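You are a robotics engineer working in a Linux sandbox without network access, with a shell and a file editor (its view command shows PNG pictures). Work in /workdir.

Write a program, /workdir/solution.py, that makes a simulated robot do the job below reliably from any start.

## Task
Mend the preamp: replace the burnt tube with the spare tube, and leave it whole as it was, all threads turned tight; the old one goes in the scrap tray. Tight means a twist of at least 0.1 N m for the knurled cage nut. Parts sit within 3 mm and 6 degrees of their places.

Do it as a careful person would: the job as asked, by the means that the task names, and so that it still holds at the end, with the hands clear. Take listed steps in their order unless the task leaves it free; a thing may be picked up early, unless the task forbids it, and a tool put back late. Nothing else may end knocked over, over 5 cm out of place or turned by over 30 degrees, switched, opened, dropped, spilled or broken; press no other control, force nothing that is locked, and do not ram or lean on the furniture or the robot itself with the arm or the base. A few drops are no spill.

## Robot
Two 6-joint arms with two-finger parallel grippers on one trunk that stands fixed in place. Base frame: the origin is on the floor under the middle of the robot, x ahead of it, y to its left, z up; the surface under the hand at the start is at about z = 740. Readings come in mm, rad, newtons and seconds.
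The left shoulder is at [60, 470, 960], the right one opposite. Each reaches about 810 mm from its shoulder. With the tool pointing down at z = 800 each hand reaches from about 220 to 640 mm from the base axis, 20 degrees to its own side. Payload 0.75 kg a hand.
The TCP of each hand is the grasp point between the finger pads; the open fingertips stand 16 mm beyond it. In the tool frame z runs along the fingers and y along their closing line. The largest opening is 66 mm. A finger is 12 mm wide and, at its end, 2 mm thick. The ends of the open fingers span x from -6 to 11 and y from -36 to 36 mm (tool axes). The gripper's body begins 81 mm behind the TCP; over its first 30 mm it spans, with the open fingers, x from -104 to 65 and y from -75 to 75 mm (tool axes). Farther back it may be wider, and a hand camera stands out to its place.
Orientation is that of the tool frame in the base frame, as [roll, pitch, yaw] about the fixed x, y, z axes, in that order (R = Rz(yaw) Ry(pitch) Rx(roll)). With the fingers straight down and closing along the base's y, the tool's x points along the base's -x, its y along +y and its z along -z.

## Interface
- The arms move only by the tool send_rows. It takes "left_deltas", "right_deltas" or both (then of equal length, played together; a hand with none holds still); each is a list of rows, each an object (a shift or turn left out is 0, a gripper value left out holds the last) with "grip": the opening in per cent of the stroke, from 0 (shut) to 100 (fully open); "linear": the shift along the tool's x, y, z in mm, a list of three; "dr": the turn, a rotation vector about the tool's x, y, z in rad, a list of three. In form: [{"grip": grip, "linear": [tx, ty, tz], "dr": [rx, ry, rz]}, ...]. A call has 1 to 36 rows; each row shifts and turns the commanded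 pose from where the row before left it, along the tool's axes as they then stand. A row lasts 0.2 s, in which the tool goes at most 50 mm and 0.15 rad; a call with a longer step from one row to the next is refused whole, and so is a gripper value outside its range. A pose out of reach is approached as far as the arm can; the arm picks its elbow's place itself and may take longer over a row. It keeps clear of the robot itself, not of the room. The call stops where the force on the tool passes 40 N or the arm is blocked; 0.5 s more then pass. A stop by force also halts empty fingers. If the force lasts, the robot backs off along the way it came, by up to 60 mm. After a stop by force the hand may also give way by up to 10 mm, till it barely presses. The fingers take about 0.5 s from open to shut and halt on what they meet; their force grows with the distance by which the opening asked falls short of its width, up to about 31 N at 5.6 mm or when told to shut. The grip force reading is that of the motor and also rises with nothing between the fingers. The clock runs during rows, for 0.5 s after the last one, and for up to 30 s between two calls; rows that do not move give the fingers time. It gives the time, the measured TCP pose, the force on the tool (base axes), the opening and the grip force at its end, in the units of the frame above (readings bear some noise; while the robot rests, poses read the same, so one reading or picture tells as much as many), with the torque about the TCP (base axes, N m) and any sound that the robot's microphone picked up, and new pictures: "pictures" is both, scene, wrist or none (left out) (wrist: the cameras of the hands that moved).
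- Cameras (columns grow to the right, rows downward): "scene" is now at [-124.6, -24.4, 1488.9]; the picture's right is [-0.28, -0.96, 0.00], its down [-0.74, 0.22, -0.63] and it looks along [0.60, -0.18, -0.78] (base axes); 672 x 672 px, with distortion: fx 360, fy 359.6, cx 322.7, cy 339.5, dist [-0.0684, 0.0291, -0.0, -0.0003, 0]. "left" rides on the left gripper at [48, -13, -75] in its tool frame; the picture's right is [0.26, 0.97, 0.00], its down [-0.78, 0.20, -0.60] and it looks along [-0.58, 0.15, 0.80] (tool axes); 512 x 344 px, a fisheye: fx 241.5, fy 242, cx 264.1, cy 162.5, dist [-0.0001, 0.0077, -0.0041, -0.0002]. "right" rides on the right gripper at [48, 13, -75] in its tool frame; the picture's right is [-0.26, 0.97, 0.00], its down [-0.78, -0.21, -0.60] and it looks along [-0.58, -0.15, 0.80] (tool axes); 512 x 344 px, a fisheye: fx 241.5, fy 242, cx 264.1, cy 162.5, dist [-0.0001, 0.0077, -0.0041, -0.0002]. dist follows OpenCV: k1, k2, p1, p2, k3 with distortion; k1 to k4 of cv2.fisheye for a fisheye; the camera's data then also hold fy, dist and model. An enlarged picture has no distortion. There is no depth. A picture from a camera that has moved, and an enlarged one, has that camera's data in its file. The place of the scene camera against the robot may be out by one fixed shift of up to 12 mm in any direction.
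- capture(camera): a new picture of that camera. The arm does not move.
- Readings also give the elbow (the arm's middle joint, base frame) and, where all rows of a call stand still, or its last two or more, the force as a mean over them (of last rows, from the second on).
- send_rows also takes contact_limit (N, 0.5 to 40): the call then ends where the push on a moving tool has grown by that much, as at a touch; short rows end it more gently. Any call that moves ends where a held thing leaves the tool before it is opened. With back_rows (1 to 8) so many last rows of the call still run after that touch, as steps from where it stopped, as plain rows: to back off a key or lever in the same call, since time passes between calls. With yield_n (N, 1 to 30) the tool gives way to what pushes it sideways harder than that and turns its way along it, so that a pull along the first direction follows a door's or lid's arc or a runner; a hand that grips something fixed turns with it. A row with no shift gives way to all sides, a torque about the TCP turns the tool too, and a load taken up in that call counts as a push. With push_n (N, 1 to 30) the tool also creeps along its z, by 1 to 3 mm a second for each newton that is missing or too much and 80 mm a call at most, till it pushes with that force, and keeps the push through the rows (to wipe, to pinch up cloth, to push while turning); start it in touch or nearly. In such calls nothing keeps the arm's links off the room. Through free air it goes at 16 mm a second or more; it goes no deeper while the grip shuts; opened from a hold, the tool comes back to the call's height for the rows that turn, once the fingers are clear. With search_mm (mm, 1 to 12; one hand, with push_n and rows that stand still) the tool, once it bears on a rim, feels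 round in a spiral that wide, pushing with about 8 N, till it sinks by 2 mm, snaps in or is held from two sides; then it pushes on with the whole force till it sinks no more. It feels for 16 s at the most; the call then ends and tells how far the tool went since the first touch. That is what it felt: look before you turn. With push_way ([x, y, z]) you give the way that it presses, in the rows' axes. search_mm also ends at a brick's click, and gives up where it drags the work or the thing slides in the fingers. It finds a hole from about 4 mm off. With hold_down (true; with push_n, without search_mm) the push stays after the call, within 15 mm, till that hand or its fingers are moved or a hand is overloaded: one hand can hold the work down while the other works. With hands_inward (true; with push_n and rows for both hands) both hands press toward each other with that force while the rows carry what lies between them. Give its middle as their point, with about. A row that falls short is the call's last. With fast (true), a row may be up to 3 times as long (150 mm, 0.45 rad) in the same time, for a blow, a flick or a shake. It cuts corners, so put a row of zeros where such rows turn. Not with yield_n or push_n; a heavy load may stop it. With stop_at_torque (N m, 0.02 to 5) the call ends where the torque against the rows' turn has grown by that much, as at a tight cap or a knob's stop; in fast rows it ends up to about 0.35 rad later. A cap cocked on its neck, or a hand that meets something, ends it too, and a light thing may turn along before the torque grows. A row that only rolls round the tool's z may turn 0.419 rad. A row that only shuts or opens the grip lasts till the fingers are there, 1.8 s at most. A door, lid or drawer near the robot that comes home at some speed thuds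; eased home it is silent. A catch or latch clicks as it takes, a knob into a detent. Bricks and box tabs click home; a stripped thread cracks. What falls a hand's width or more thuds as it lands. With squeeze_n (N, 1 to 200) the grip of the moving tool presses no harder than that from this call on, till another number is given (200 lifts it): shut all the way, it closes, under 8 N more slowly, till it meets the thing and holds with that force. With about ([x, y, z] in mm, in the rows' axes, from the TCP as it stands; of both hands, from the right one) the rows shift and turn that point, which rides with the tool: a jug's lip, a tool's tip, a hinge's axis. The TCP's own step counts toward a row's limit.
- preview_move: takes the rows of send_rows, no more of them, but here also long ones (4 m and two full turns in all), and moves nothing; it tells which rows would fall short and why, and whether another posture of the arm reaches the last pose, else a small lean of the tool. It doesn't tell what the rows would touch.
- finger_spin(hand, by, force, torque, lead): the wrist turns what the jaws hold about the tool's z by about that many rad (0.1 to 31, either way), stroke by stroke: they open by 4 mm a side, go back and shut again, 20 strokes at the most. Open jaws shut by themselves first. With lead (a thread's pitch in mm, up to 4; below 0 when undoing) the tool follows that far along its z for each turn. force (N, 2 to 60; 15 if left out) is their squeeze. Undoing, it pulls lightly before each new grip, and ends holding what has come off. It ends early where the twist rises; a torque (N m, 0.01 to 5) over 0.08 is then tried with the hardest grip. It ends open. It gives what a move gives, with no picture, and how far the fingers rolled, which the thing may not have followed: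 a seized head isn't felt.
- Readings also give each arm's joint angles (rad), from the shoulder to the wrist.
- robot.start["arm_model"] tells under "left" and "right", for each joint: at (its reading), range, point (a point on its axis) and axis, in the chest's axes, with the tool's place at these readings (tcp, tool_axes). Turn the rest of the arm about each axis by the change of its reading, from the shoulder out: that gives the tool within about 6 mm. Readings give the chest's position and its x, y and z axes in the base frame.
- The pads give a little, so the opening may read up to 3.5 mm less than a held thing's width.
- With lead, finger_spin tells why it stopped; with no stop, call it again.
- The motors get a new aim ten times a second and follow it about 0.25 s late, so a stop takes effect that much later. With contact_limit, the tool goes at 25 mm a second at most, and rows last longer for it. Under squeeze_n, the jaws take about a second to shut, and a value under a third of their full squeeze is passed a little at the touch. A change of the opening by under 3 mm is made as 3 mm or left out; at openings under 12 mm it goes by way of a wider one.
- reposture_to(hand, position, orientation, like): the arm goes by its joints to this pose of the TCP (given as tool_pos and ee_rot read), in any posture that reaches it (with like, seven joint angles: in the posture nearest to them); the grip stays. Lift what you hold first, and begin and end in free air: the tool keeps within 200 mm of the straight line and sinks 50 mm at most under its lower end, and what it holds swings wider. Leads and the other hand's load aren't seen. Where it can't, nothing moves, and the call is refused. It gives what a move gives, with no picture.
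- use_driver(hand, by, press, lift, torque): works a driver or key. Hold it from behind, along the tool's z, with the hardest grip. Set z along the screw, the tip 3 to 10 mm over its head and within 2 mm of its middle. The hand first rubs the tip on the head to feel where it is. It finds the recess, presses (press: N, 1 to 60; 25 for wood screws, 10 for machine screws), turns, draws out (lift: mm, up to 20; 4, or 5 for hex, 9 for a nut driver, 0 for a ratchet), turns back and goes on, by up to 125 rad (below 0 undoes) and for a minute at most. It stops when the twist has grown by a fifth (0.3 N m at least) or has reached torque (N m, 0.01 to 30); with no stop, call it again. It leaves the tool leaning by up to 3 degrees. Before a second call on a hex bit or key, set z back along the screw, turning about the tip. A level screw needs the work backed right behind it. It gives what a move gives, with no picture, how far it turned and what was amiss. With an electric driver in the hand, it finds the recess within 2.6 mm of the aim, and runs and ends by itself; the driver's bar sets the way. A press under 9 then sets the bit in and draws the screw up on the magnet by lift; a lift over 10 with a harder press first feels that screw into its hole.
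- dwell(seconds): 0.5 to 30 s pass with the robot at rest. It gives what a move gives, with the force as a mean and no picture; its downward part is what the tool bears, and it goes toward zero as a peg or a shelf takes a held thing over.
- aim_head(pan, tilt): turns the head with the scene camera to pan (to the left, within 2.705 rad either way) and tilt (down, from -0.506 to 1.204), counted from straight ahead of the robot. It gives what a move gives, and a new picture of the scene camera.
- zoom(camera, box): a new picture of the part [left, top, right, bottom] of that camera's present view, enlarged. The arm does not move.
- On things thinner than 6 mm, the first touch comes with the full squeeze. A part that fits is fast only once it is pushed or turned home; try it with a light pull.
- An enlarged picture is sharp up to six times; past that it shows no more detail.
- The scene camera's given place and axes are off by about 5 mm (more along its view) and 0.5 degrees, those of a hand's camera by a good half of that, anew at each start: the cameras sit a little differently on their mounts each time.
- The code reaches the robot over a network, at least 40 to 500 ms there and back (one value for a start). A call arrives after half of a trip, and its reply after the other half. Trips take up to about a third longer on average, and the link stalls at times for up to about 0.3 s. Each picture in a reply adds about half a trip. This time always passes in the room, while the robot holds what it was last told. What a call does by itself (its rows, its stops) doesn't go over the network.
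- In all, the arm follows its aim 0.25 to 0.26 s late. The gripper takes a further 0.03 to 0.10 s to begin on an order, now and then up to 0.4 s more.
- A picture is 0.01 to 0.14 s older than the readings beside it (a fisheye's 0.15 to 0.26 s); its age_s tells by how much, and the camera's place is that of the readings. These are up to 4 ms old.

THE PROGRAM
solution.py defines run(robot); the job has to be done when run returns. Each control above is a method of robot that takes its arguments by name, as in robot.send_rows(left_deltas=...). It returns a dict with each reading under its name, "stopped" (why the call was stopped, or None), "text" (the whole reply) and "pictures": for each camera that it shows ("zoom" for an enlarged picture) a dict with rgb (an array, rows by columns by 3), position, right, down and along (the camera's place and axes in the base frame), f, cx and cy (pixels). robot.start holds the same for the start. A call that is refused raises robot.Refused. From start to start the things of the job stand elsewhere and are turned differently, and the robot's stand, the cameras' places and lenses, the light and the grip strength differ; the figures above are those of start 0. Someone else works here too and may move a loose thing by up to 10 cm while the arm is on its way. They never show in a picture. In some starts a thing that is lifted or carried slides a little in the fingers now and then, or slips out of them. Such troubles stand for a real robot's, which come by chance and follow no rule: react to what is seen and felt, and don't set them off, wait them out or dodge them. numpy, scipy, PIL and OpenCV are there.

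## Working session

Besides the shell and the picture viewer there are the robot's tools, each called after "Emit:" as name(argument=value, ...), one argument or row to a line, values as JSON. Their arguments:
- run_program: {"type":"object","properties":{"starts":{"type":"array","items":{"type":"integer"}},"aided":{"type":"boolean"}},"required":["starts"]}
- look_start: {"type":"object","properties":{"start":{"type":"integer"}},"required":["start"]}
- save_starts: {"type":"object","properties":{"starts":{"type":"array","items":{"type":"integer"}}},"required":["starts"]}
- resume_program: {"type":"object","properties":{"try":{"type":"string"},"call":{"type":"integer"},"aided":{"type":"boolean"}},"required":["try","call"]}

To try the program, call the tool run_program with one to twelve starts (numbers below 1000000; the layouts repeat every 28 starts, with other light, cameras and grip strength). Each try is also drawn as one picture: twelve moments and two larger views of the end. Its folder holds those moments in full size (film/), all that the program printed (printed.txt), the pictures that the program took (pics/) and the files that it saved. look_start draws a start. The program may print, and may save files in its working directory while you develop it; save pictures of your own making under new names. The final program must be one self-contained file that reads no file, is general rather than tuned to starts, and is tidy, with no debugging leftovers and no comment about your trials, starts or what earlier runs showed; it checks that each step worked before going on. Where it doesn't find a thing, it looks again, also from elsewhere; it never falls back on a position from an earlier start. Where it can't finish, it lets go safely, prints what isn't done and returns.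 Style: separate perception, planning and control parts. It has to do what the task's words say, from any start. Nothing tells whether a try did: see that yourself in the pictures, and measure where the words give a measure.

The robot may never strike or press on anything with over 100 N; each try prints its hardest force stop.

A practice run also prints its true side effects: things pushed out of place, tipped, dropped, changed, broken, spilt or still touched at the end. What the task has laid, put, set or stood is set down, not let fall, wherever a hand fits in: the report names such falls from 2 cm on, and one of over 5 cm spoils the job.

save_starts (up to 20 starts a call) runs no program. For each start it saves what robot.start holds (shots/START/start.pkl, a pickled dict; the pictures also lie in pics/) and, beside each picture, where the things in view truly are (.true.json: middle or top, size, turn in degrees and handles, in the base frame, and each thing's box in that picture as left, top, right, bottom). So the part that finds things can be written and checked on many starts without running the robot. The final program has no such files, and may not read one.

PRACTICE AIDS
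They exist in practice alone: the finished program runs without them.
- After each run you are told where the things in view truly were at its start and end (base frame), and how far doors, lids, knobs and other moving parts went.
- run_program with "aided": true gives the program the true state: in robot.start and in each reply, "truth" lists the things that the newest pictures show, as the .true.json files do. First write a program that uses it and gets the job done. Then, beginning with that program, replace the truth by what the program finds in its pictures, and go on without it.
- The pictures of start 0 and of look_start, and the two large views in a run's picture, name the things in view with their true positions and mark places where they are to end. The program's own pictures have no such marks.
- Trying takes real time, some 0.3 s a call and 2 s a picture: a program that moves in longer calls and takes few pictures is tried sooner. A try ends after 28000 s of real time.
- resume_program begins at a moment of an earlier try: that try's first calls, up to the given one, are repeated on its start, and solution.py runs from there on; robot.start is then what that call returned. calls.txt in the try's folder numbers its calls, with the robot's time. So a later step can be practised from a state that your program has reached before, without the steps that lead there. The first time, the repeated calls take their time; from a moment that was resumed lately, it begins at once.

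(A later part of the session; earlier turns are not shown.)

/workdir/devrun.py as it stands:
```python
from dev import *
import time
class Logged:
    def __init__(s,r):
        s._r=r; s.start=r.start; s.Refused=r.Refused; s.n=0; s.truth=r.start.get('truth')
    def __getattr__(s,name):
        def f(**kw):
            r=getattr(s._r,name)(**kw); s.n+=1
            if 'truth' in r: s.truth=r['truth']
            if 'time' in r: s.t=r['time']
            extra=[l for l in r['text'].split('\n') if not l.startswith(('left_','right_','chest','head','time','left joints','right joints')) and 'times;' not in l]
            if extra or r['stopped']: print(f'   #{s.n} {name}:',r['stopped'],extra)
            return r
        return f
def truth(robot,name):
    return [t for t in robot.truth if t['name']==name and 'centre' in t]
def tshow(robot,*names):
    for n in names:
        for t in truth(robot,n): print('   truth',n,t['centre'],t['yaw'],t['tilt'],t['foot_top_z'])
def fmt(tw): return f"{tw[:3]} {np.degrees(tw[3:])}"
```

Emit:
run_program(
  starts=[1],
  aided=true,
)

```text
start 1: the program ran to its end; ended at 85 s after 32 calls; force stops 0; side effects: pa nut0 is still touched; picture: runs/008_start1/film.png
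truly, at the start (base frame, mm): clamp bar middle [407.0, 60.0, 868.0], turned -90.0 degrees; tube cage middle [407.0, 60.0, 841.0], turned -90.0 degrees; left tube middle [407.0, 107.0, 830.0], turned -90.0 degrees; spare tube middle [347.0, 368.0, 754.0], turned -138.0 degrees; right tube middle [407.0, 13.0, 830.0], turned -90.0 degrees; knurled cage nut middle [407.0, 148.0, 881.0], turned -90.0 degrees; knurled cage nut middle [407.0, -28.0, 881.0], turned -90.0 degrees; burnt tube middle [407.0, 60.0, 830.0], turned -90.0 degrees; scrap tray top [455.0, -174.0, 744.0], turned -77.0 degrees; tube stand middle [418.0, 239.0, 749.0], turned -53.0 degrees; tube preamp middle [445.0, 60.0, 811.0], turned -90.0 degrees; scrap tray middle [455.0, -174.0, 753.0], turned -77.0 degrees; preamp leaflet middle [717.0, 111.0, 873.0], turned -71.0 degrees
truly, at the end (base frame, mm): clamp bar middle [407.0, 60.0, 868.0], turned -90.0 degrees; tube cage middle [407.0, 60.0, 841.0], turned -90.0 degrees; left tube middle [407.0, 107.0, 830.0], turned -90.0 degrees; spare tube middle [347.0, 368.0, 754.0], turned -138.0 degrees; right tube middle [407.0, 13.0, 830.0], turned -90.0 degrees; knurled cage nut middle [407.0, 148.0, 882.0], turned 77.0 degrees; knurled cage nut middle [407.0, -28.0, 881.0], turned -90.0 degrees; burnt tube middle [407.0, 60.0, 830.0], turned -90.0 degrees; scrap tray top [455.0, -174.0, 744.0], turned -77.0 degrees; tube preamp middle [445.0, 60.0, 811.0], turned -90.0 degrees; tube stand middle [418.0, 239.0, 749.0], turned -53.0 degrees; preamp leaflet middle [717.0, 111.0, 873.0], turned -71.0 degrees; scrap tray middle [455.0, -174.0, 753.0], turned -77.0 degrees
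   #1 capture: None ['taken']
   #2 capture: None ['taken']
True [-3.6   2.35  0.1 ] [-0.06 -0.06 -0.42]
   #12 capture: None ['taken']
look 12 436 0.75 [-1.81 -5.17 10.4 ] [-2.85 -1.4   3.01]
   #15 capture: None ['taken']
look 15 347 0.72 [-0.41  1.15 -0.76] [-0.04  0.17 -0.04]
   #18 capture: None ['taken']
look 18 335 0.68 [0.09 0.26 0.31] [-0.15 -0.24  0.1 ]
settle [-1.61 -0.7  -1.5 ] [ 0.37  0.4  -0.28]
settle [ 0.54 -1.59 -0.67] [ 0.03 -0.    0.21]
settle [ 2.83 -2.01  4.34] [-0.71 -0.82  0.25]
   #22 capture: None ['taken']
look 22 279 0.63 [ 0.07  0.27 -0.19] [-0.08 -0.09  0.  ]
settle [-0.88  0.84  2.12] [ 0.13  0.1  -0.09]
settle [0.65 0.27 1.92] [-0.2  -0.23  0.01]
settle [-0.53 -0.79  1.81] [-0.17 -0.2  -0.09]
   #26 capture: None ['taken']
look 26 277 0.66 [ 0.23 -0.16 -0.05] [-0.06 -0.   -0.01]
down [-3.11  2.91 -9.98] [ 0.84  0.83 -0.04]
   #28 capture: None ['taken']
look 28 269 0.67 [-0.05  0.04 -0.14] [-0.03  0.    0.02]
down [-3.06  2.87 -9.84] [ 0.87  0.83 -0.06]
18.5 12.6 [-2.16  3.92 -8.08] [ 0.97  0.93 -0.25]
   #30 capture: None ['taken']
   truth knurled cage nut [407.0, 148.0, 881.0] -90.0 0 [875.0, 887.0]
   truth knurled cage nut [407.0, -28.0, 881.0] -90.0 0 [875.0, 887.0]
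   #31 finger_spin: the arm has no room for the strokes ['fingers rolled: -3.019', 'strokes: 5', 'stopped: the arm has no room for the strokes']
84.5 18.9 [ 3.93 -3.95 -6.8 ] [  1.84   0.74 163.97]
   #32 capture: None ['taken']
   truth knurled cage nut [407.0, 148.0, 882.0] 77.0 0 [876.0, 888.0]
   truth knurled cage nut [407.0, -28.0, 881.0] -90.0 0 [875.0, 887.0]
```

```bash
cd /workdir; cat runs/008*/printed.txt | cut -c1-400; ls runs/008*
```

```text
   #1 capture: None ['taken']
   #2 capture: None ['taken']
True [-3.6   2.35  0.1 ] [-0.06 -0.06 -0.42]
   #12 capture: None ['taken']
look 12 436 0.75 [-1.81 -5.17 10.4 ] [-2.85 -1.4   3.01]
   #15 capture: None ['taken']
look 15 347 0.72 [-0.41  1.15 -0.76] [-0.04  0.17 -0.04]
   #18 capture: None ['taken']
look 18 335 0.68 [0.09 0.26 0.31] [-0.15 -0.24  0.1 ]
settle [-1.61 -0.7  -1.5 ] [ 0.37  0.4  -0.28]
settle [ 0.54 -1.59 -0.67] [ 0.03 -0.    0.21]
settle [ 2.83 -2.01  4.34] [-0.71 -0.82  0.25]
   #22 capture: None ['taken']
look 22 279 0.63 [ 0.07  0.27 -0.19] [-0.08 -0.09  0.  ]
settle [-0.88  0.84  2.12] [ 0.13  0.1  -0.09]
settle [0.65 0.27 1.92] [-0.2  -0.23  0.01]
settle [-0.53 -0.79  1.81] [-0.17 -0.2  -0.09]
   #26 capture: None ['taken']
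look 26 277 0.66 [ 0.23 -0.16 -0.05] [-0.06 -0.   -0.01]
down [-3.11  2.91 -9.98] [ 0.84  0.83 -0.04]
   #28 capture: None ['taken']
look 28 269 0.67 [-0.05  0.04 -0.14] [-0.03  0.    0.02]
down [-3.06  2.87 -9.84] [ 0.87  0.83 -0.06]
18.5 12.6 [-2.16  3.92 -8.08] [ 0.97  0.93 -0.25]
   #30 capture: None ['taken']
   truth knurled cage nut [407.0, 148.0, 881.0] -90.0 0 [875.0, 887.0]
   truth knurled cage nut [407.0, -28.0, 881.0] -90.0 0 [875.0, 887.0]
   #31 finger_spin: the arm has no room for the strokes ['fingers rolled: -3.019', 'strokes: 5', 'stopped: the arm has no room for the strokes']
84.5 18.9 [ 3.93 -3.95 -6.8 ] [  1.84   0.74 163.97]
   #32 capture: None ['taken']
   truth knurled cage nut [407.0, 148.0, 882.0] 77.0 0 [876.0, 888.0]
   truth knurled cage nut [407.0, -28.0, 881.0] -90.0 0 [875.0, 887.0]
calls.txt
film
film.png
look012.jpg
look015.jpg
look018.jpg
look022.jpg
look026.jpg
look028.jpg
pics
printed.txt
solution.py
```

```bash
cd /workdir && ls && cat solution.py && wc -l src/*.py
```

```text
__pycache__
bundle.py
cams1.pkl
cams2.pkl
dev.py
devrun.py
lib0.py
mont.py
pics
runs
shots
solution.py
src
start0
t1.py
t2.py
t3.py
t4.py
t5.py
t6.py
t7.py
import sys; sys.path.insert(0,'/workdir')
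from devrun import *
def run(robot):
    robot=Logged(robot); link=Link(robot)
    L,R=Hand(link,'left'),Hand(link,'right')
    c=truth(robot,'burnt tube')[0]['centre']; P=pose((c[0],c[1],740))
    ch=Thing('chassis',chassis_solids(),P); cage=Thing('cage',cage_solids(),shifted(P,Z*CAGE_FOOT)); bar=Thing('bar',bar_solids(),shifted(P,Z*BAR_FOOT))
    nuts=[Thing('nut',nut_solids(),shifted(P,[0,s*88,NUT_FOOT])) for s in (1,-1)]
    marks=[ch,cage,bar]+nuts
    def look(H):
        v=H.view(); b=H.frame; f=H.register(v,[m.body for m in marks],[]); print('look',robot.n,f.count,round(f.support,2),fmt(twist_between(b,H.frame)))
        cv2.imwrite(f'look{robot.n:03}.jpg',overlay(v,[m.body for m in marks],[H.fingers()])[:,:,::-1]); return v
    R.swing(R.solve(pose((280,-330,1050),DOWN)))
    L.swing(L.solve(pose((330,330,900),DOWN)))
    m0=L.mount.copy(); print(L.find_mount(),fmt(twist_between(m0,L.mount))); L.grip(40)
    for p,yaw in (((c[0],c[1]+60,980),-45),((c[0],c[1]+88,950),60),((c[0],c[1]+88,940),-60)):
        L.swing(L.solve(pose(p,rot(Z*yaw*DEG)@DOWN))); L.send([{}]); look(L)
    G=pose(nuts[0].frame[:3,3]+Z*17,rot(Z*-60*DEG)@DOWN)
    for k in range(3):
        print('settle',fmt(L.settle(shifted(G,16*Z),tries=1)))
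    look(L)
    for k in range(3):
        print('settle',fmt(L.settle(shifted(G,16*Z),tries=1)))
    look(L)
    L.glide(G,pace=4,rest=1); print('down',fmt(L.miss(G)))
    look(L); print('down',fmt(L.miss(G)))
    L.grip(0,squeeze_n=15,rest=1); print(L.opening,L.squeeze,fmt(L.miss(G)))
    L.view(); tshow(robot,'knurled cage nut')
    for k in range(3):
        r=link.call('finger_spin',hand='left',by=-12.5,force=25,lead=-1.0); print(r['time'],L.opening,fmt(L.miss(G)))
        L.view(); tshow(robot,'knurled cage nut')
        if L.opening<23: break
   74 src/a_geom.py
  319 src/ba_vision.py
   84 src/bb_parts.py
  112 src/c_kin.py
  181 src/d_hand.py
  770 total
```

```bash
cd /workdir && cat src/a_geom.py src/c_kin.py src/d_hand.py
```

```text
import copy

import cv2
import numpy as np
from scipy.optimize import least_squares
from scipy.spatial import ConvexHull
from scipy.spatial.transform import Rotation

# ======================================================================
# Geometry helpers (mm, rad; poses are 4x4 matrices)
# ======================================================================

X, Y, Z = np.eye(3)
DEG = np.pi / 180
DOWN = np.diag([-1.0, 1.0, -1.0])


def rot(vector):
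    return Rotation.from_rotvec(np.array(vector, float)).as_matrix()


def rotvec(matrix):
    return Rotation.from_matrix(matrix).as_rotvec()


def pose(position=(0, 0, 0), rotation=np.eye(3)):
    result = np.eye(4)
    result[:3, :3] = rotation
    result[:3, 3] = position
    return result


def inv(frame):
    return pose(-frame[:3, :3].T @ frame[:3, 3], frame[:3, :3].T)


def carry(frame, points):
    return np.asarray(points, float) @ frame[:3, :3].T + frame[:3, 3]


def shifted(frame, shift):
    return pose(shift) @ frame


def twist_pose(twist, pivot):
    """The motion that turns by twist[3:] about pivot and shifts by twist[:3]."""
    turn = rot(twist[3:])
    return pose(pivot - turn @ pivot + twist[:3], turn)


def twist_between(start, end):
    return np.r_[end[:3, 3] - start[:3, 3], rotvec(end[:3, :3] @ start[:3, :3].T)]


def unit(vectors):
    vectors = np.asarray(vectors, float)
    return vectors / (np.linalg.norm(vectors, axis=-1, keepdims=True) + 1e-12)


def norm(vector):
    return float(np.linalg.norm(vector))


def wrap(angle, period=2 * np.pi):
    return (angle + period / 2) % period - period / 2


def yaw_of(frame):
    return float(np.arctan2(frame[1, 0], frame[0, 0]))


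def flat(position, yaw):
    return pose(position, rot(Z * yaw))


# ======================================================================
# Planning: arm kinematics
# ======================================================================

JOINTS = [0, 1, 3, 4, 5, 6]


class Kinematics:
    """The six moving joints of one arm, in the base frame."""

    def __init__(self, model, chest):
        self.zero = np.array(model["at"])[JOINTS]
        self.limits = np.array(model["range"])[JOINTS]
        self.points = carry(chest, np.array(model["point"])[JOINTS])
        self.axes = unit(np.array(model["axis"])[JOINTS]) @ chest[:3, :3].T
        axes = Rotation.from_matrix(np.array(model["tool_axes"], float).T).as_matrix()
        self.tool = chest @ pose(model["tcp"], axes)

    def chain(self, joints):
        """The tool's pose, and each joint's point and axis."""
        turns = Rotation.from_rotvec(self.axes * (joints - self.zero)[:, None]).as_matrix()
        frame, points, axes = np.eye(4), [], []
        for turn, point, axis in zip(turns, self.points, self.axes):
            points.append(carry(frame, point))
            axes.append(frame[:3, :3] @ axis)
            frame = frame @ pose(point - turn @ point, turn)
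        return frame @ self.tool, np.array(points), np.array(axes)

    def forward(self, joints):
        return self.chain(joints)[0]

    def jacobian(self, joints):
        tool, points, axes = self.chain(joints)
        return np.vstack([np.cross(axes, tool[:3, 3] - points).T, axes.T])

    def inverse(self, goal, guess):
        """The joints for a tool pose near the guess, or None where there are none."""
        joints = np.array(guess, float)
        scale = np.array([1, 1, 1, 200, 200, 200.0])
        for _ in range(60):
            tool, points, axes = self.chain(joints)
            miss = twist_between(tool, goal) * scale
            if norm(miss) < 0.005:
                return joints
            slope = np.vstack([np.cross(axes, tool[:3, 3] - points).T, axes.T]) * scale[:, None]
            step = np.linalg.solve(slope.T @ slope + 4 * np.eye(6), slope.T @ miss)
            joints = joints + step * min(1.0, 0.4 / (np.abs(step).max() + 1e-9))
            joints[2] = max(joints[2], 0.03)
        return None


class ArmModel:
    """Where the tool truly is at given motor angles: a Kalman filter on the arm's errors.

    The state holds joint offsets, sag under gravity, a shift of the arm's foot, a misfit of
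    the tool on the wrist, and a local rest that fades as the arm moves.
    """

    OFFSETS, SAG, FOOT, WRIST, LOCAL = slice(0, 6), slice(6, 9), slice(9, 12), slice(12, 18), slice(18, 24)
    LOCAL_SPREAD = np.array([0.8, 0.8, 0.9, 0.004, 0.004, 0.003])

    def __init__(self, kinematics):
        self.kinematics = kinematics
        self.state = np.zeros(24)
        self.state[self.SAG] = 0.002, 0.002, 0.01
        spread = np.r_[0.015, 0.015, 0.02, 0.04, 0.035, 0.04, 0.001, 0.002, 0.01, 6, 6, 2,
                       0.5, 0.5, 0.5, 0.005, 0.005, 0.005, self.LOCAL_SPREAD]
        self.covariance = np.diag(spread ** 2)

    def _bend(self, joints, state):
        tool, points, axes = self.kinematics.chain(joints)
        weights = ((points[1] + points[2]) / 2, 8.0), ((points[2] + points[4]) / 2, 8.0), (carry(tool, -120 * Z), 9.0)
        bend = state[self.OFFSETS].copy()
        for link, joint in enumerate((1, 2, 4)):
            moment = sum((middle - points[joint]) * weight for middle, weight in weights[link:]) / 1000
            bend[joint] += state[self.SAG][link] * (axes[joint][1] * moment[0] - axes[joint][0] * moment[1])
        return bend

    def tool(self, joints, state=None):
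        state = self.state if state is None else state
        frame = self.kinematics.forward(joints + self._bend(joints, state)) @ twist_pose(state[self.WRIST], 0 * Z)
        return shifted(twist_pose(state[self.LOCAL], frame[:3, 3]) @ frame, state[self.FOOT])

    def joints_for(self, goal, guess):
        frame = shifted(goal, -self.state[self.FOOT])
        frame = twist_pose(-self.state[self.LOCAL], frame[:3, 3]) @ frame @ twist_pose(-self.state[self.WRIST], 0 * Z)
        joints = self.kinematics.inverse(frame, guess + self.state[self.OFFSETS])
        return None if joints is None else joints - self._bend(joints - self.state[self.OFFSETS], self.state)

    def moved(self, distance):
        keep = np.exp(-distance / 120.0)
        self.state[self.LOCAL] *= keep
        self.covariance[self.LOCAL, :] *= keep
        self.covariance[:, self.LOCAL] *= keep
        self.covariance[self.LOCAL, self.LOCAL] += np.diag(self.LOCAL_SPREAD ** 2) * (1 - keep ** 2)

    def doubt(self, joints, pivot):
        """How the state moves the hand about pivot, and the covariance of that motion."""
        back = inv(self.tool(joints))
        columns = []
        for nudge in np.eye(24) * 1e-5:
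            motion = self.tool(joints, self.state + nudge) @ back
            columns.append(np.r_[carry(motion, pivot) - pivot, rotvec(motion[:3, :3])] / 1e-5)
        slope = np.array(columns).T
        return slope, slope @ self.covariance @ slope.T

    def learn(self, slope, doubt, twist, covariance):
        gain = self.covariance @ slope.T @ np.linalg.inv(doubt)
        self.state += gain @ twist
        self.covariance -= gain @ (doubt - covariance) @ gain.T


# ======================================================================
# Control: one arm with its gripper and camera
# ======================================================================

STROKE = 66.0


class Setback(Exception):
    """A step did not work."""


class Link:
    """The line to the robot; it hands each reply's readings to both hands."""

    def __init__(self, robot):
        self.robot, self.reply, self.hands = robot, robot.start, []

    def call(self, control, **arguments):
        try:
            reply = getattr(self.robot, control)(**arguments)
        except self.robot.Refused as refusal:
            raise Setback(f"the robot refused {control}: {refusal}") from refusal
        if "left_tool_pos" in reply:
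            self.reply = reply
            for hand in self.hands:
                hand.read(reply)
        return reply


class Hand:
    def __init__(self, link, side):
        self.link, self.side, self.sign = link, side, 1 if side == "left" else -1
        start = link.reply
        chest = pose(start["chest position"], np.array(start["chest axes"], float).T)
        self.kinematics = Kinematics(link.robot.start["arm_model"][side], chest)
        self.model = ArmModel(self.kinematics)
        self.joints, self.load = None, None
        self.read(start)
        self.mount = inv(self.reading) @ View(link.call("capture", camera=side)["pictures"][side]).frame
        link.hands.append(self)

    def read(self, reply):
        turn = Rotation.from_euler("xyz", reply[self.side + "_ee_rot"]).as_matrix()
        told = pose(reply[self.side + "_tool_pos"], turn)
        joints = np.array(reply[self.side + "_joint angles"], float)[JOINTS]
        scale = np.array([6, 6, 6, 900, 900, 900.0])
        slope = self.kinematics.jacobian(joints) * scale[:, None]
        miss = twist_between(self.kinematics.forward(joints), told) * scale
        joints += np.linalg.solve(slope.T @ slope + 1500.0 ** 2 * np.eye(6), slope.T @ miss)
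        if self.joints is not None:
            self.model.moved(norm((joints - self.joints) * [500, 500, 330, 200, 200, 100]))
        self.joints, self.reading = joints, self.kinematics.forward(joints)
        self.opening = float(reply[self.side + "_grip_width"])
        self.squeeze = float(reply[self.side + "_grip_force"])

    @property
    def frame(self):
        return self.model.tool(self.joints)

    @property
    def position(self):
        return self.frame[:3, 3]

    def solve(self, goal, guess=None):
        """Motor angles that truly put the tool at goal, or None."""
        joints = self.model.joints_for(goal, self.joints if guess is None else guess)
        if joints is None:
            return None
        joints[5] = wrap(joints[5])
        limits = self.kinematics.limits
        return joints if ((joints > limits[:, 0] + 0.04) & (joints < limits[:, 1] - 0.04)).all() else None

    def rows(self, postures):
        frames = [self.reading] + [self.kinematics.forward(joints) for joints in postures]
        steps = [inv(before) @ after for before, after in zip(frames, frames[1:])]
        return [{"linear": step[:3, 3].tolist(), "dr": rotvec(step[:3, :3]).tolist()} for step in steps]

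    def send(self, rows, **options):
        for first in range(0, len(rows), 36):
            reply = self.link.call("send_rows", **{self.side + "_deltas": rows[first:first + 36]}, **options)
            if reply["stopped"] or "out of reach" in reply["text"]:
                break
        return reply

    def line(self, goals, pace):
        """Postures along straight lines through the goals, at most pace mm apart."""
        postures, frame = [self.joints], self.frame
        for goal in goals:
            twist = twist_between(frame, goal)
            count = int(max(norm(twist[:3]) / pace, norm(twist[3:]) / min(0.12, pace / 150))) + 1
            for part in (np.arange(count) + 1) / count:
                joints = self.solve(twist_pose(twist * part, frame[:3, 3]) @ frame, postures[-1])
                if joints is None or np.abs(joints - postures[-1]).max() > 1.0:
                    raise Setback(f"the {self.side} hand cannot reach {goal[:3, 3].round()}")
                postures.append(joints)
            frame = goal
        return postures[1:]

    def glide(self, *goals, pace=20.0, rest=0, **options):
        return self.send(self.rows(self.line(goals, pace)) + [{}] * rest, **options)

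    def swing(self, joints, pace=36.0, **options):
        """Goes to a posture along a straight line in joint space."""
        for _ in range(3):
            way = joints - self.joints
            frames = [self.kinematics.forward(self.joints + way * part) for part in np.linspace(0, 1, 13)]
            steps = np.array([twist_between(before, after) for before, after in zip(frames, frames[1:])])
            length = np.linalg.norm(steps[:, :3], axis=1).max() / pace
            turn = np.linalg.norm(steps[:, 3:], axis=1).max() / 0.135
            count = int(12 * max(length, turn)) + 1
            reply = self.send(self.rows([self.joints + way * (i + 1) / count for i in range(count)]), **options)
            if reply["stopped"]:
                raise Setback(f"the {self.side} arm was stopped on its way: {reply['stopped']}")
            if "out of reach" not in reply["text"]:
                break
        return reply

    def miss(self, goal):
        return twist_between(self.frame, goal)

    def settle(self, goal, back=12 * Z, tolerance=0.6, tries=4):
        """Comes to goal again and again from the same side, so that the joints' friction repeats."""
        radial = unit((goal[:3, 3] - self.kinematics.points[0]) * [1, 1, 0])
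        detour = back + 0.35 * norm(back) * (np.cross(Z, radial) - radial)
        for _ in range(tries):
            self.glide(shifted(goal, detour), goal, pace=8.0, rest=1)
            miss = self.miss(goal)
            if norm(miss[:3] * [1, 1, 0.4]) < tolerance and norm(miss[3:]) < 0.02:
                break
        return miss

    def grip(self, opening, rest=0, **options):
        return self.send([{"grip": float(np.clip(100 * opening / STROKE, 0, 100))}] + [{}] * rest, **options)

    def fingers(self, margin=1.5):
        return finger_solids(self.opening, margin=margin), self.frame

    def view(self, box=None):
        if box is None:
            view = View(self.link.call("capture", camera=self.side)["pictures"][self.side])
        else:
            view = View(self.link.call("zoom", camera=self.side, box=[int(edge) for edge in box])["pictures"]["zoom"])
        view.frame = self.frame @ self.mount
        return view

    def find_mount(self, openings=(66, 24)):
        """Measures where the camera sits against the fingertips."""
        views = []
        for opening in openings:
            self.grip(opening, rest=1)
            views.append((self.view((150, 50, 380, 204)), self.opening))
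        spread, supports = np.array([2.5, 2.5, 2.5, 0.005, 0.005, 0.005]), []
        doubt, pivot = np.diag(spread ** 2), self.mount[:3, 3].copy()
        for view, opening in views:
            view.frame = self.mount
            bodies = [(finger_solids(opening, BLACK), np.eye(4))]
            start = None if supports else search_edges(view, bodies, [], 12 * Z, 36)
            fit = fit_edges(view, bodies, [], pivot, doubt, (24, 14, 8, 5, 3), start=start)
            supports.append(fit.support)
            if fit.holds(0.6):
                self.mount, doubt = inv(fit.motion) @ self.mount, fit.covariance
        return min(supports) >= 0.6

    def register(self, view, landmarks, others):
        """Corrects the arm's model by where the landmarks show in its camera's view."""
        pivot = carry(view.frame, 170 * Z)
        slope, doubt = self.model.doubt(self.joints, pivot)
        others = list(others) + [self.fingers(2.5)]
        blur = view.focal[0] * np.sqrt(np.trace(doubt[:3, :3])) / 170
        start, reaches = None, (8, 5, 3)
        if blur > 5:
            rolls = (-0.07, -0.035, 0, 0.035, 0.07) if doubt[5, 5] > 0.02 ** 2 else (0,)
            start = search_edges(view, landmarks, others, pivot, min(44, 3 * blur), rolls)
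            reaches = (10, 8, 5, 3)
        fit = fit_edges(view, landmarks, others, pivot, doubt, reaches, start=start)
        if fit.holds(0.45, 40):
            self.model.learn(slope, doubt, -fit.twist, fit.covariance)
            view.frame = self.frame @ self.mount
        return fit
```

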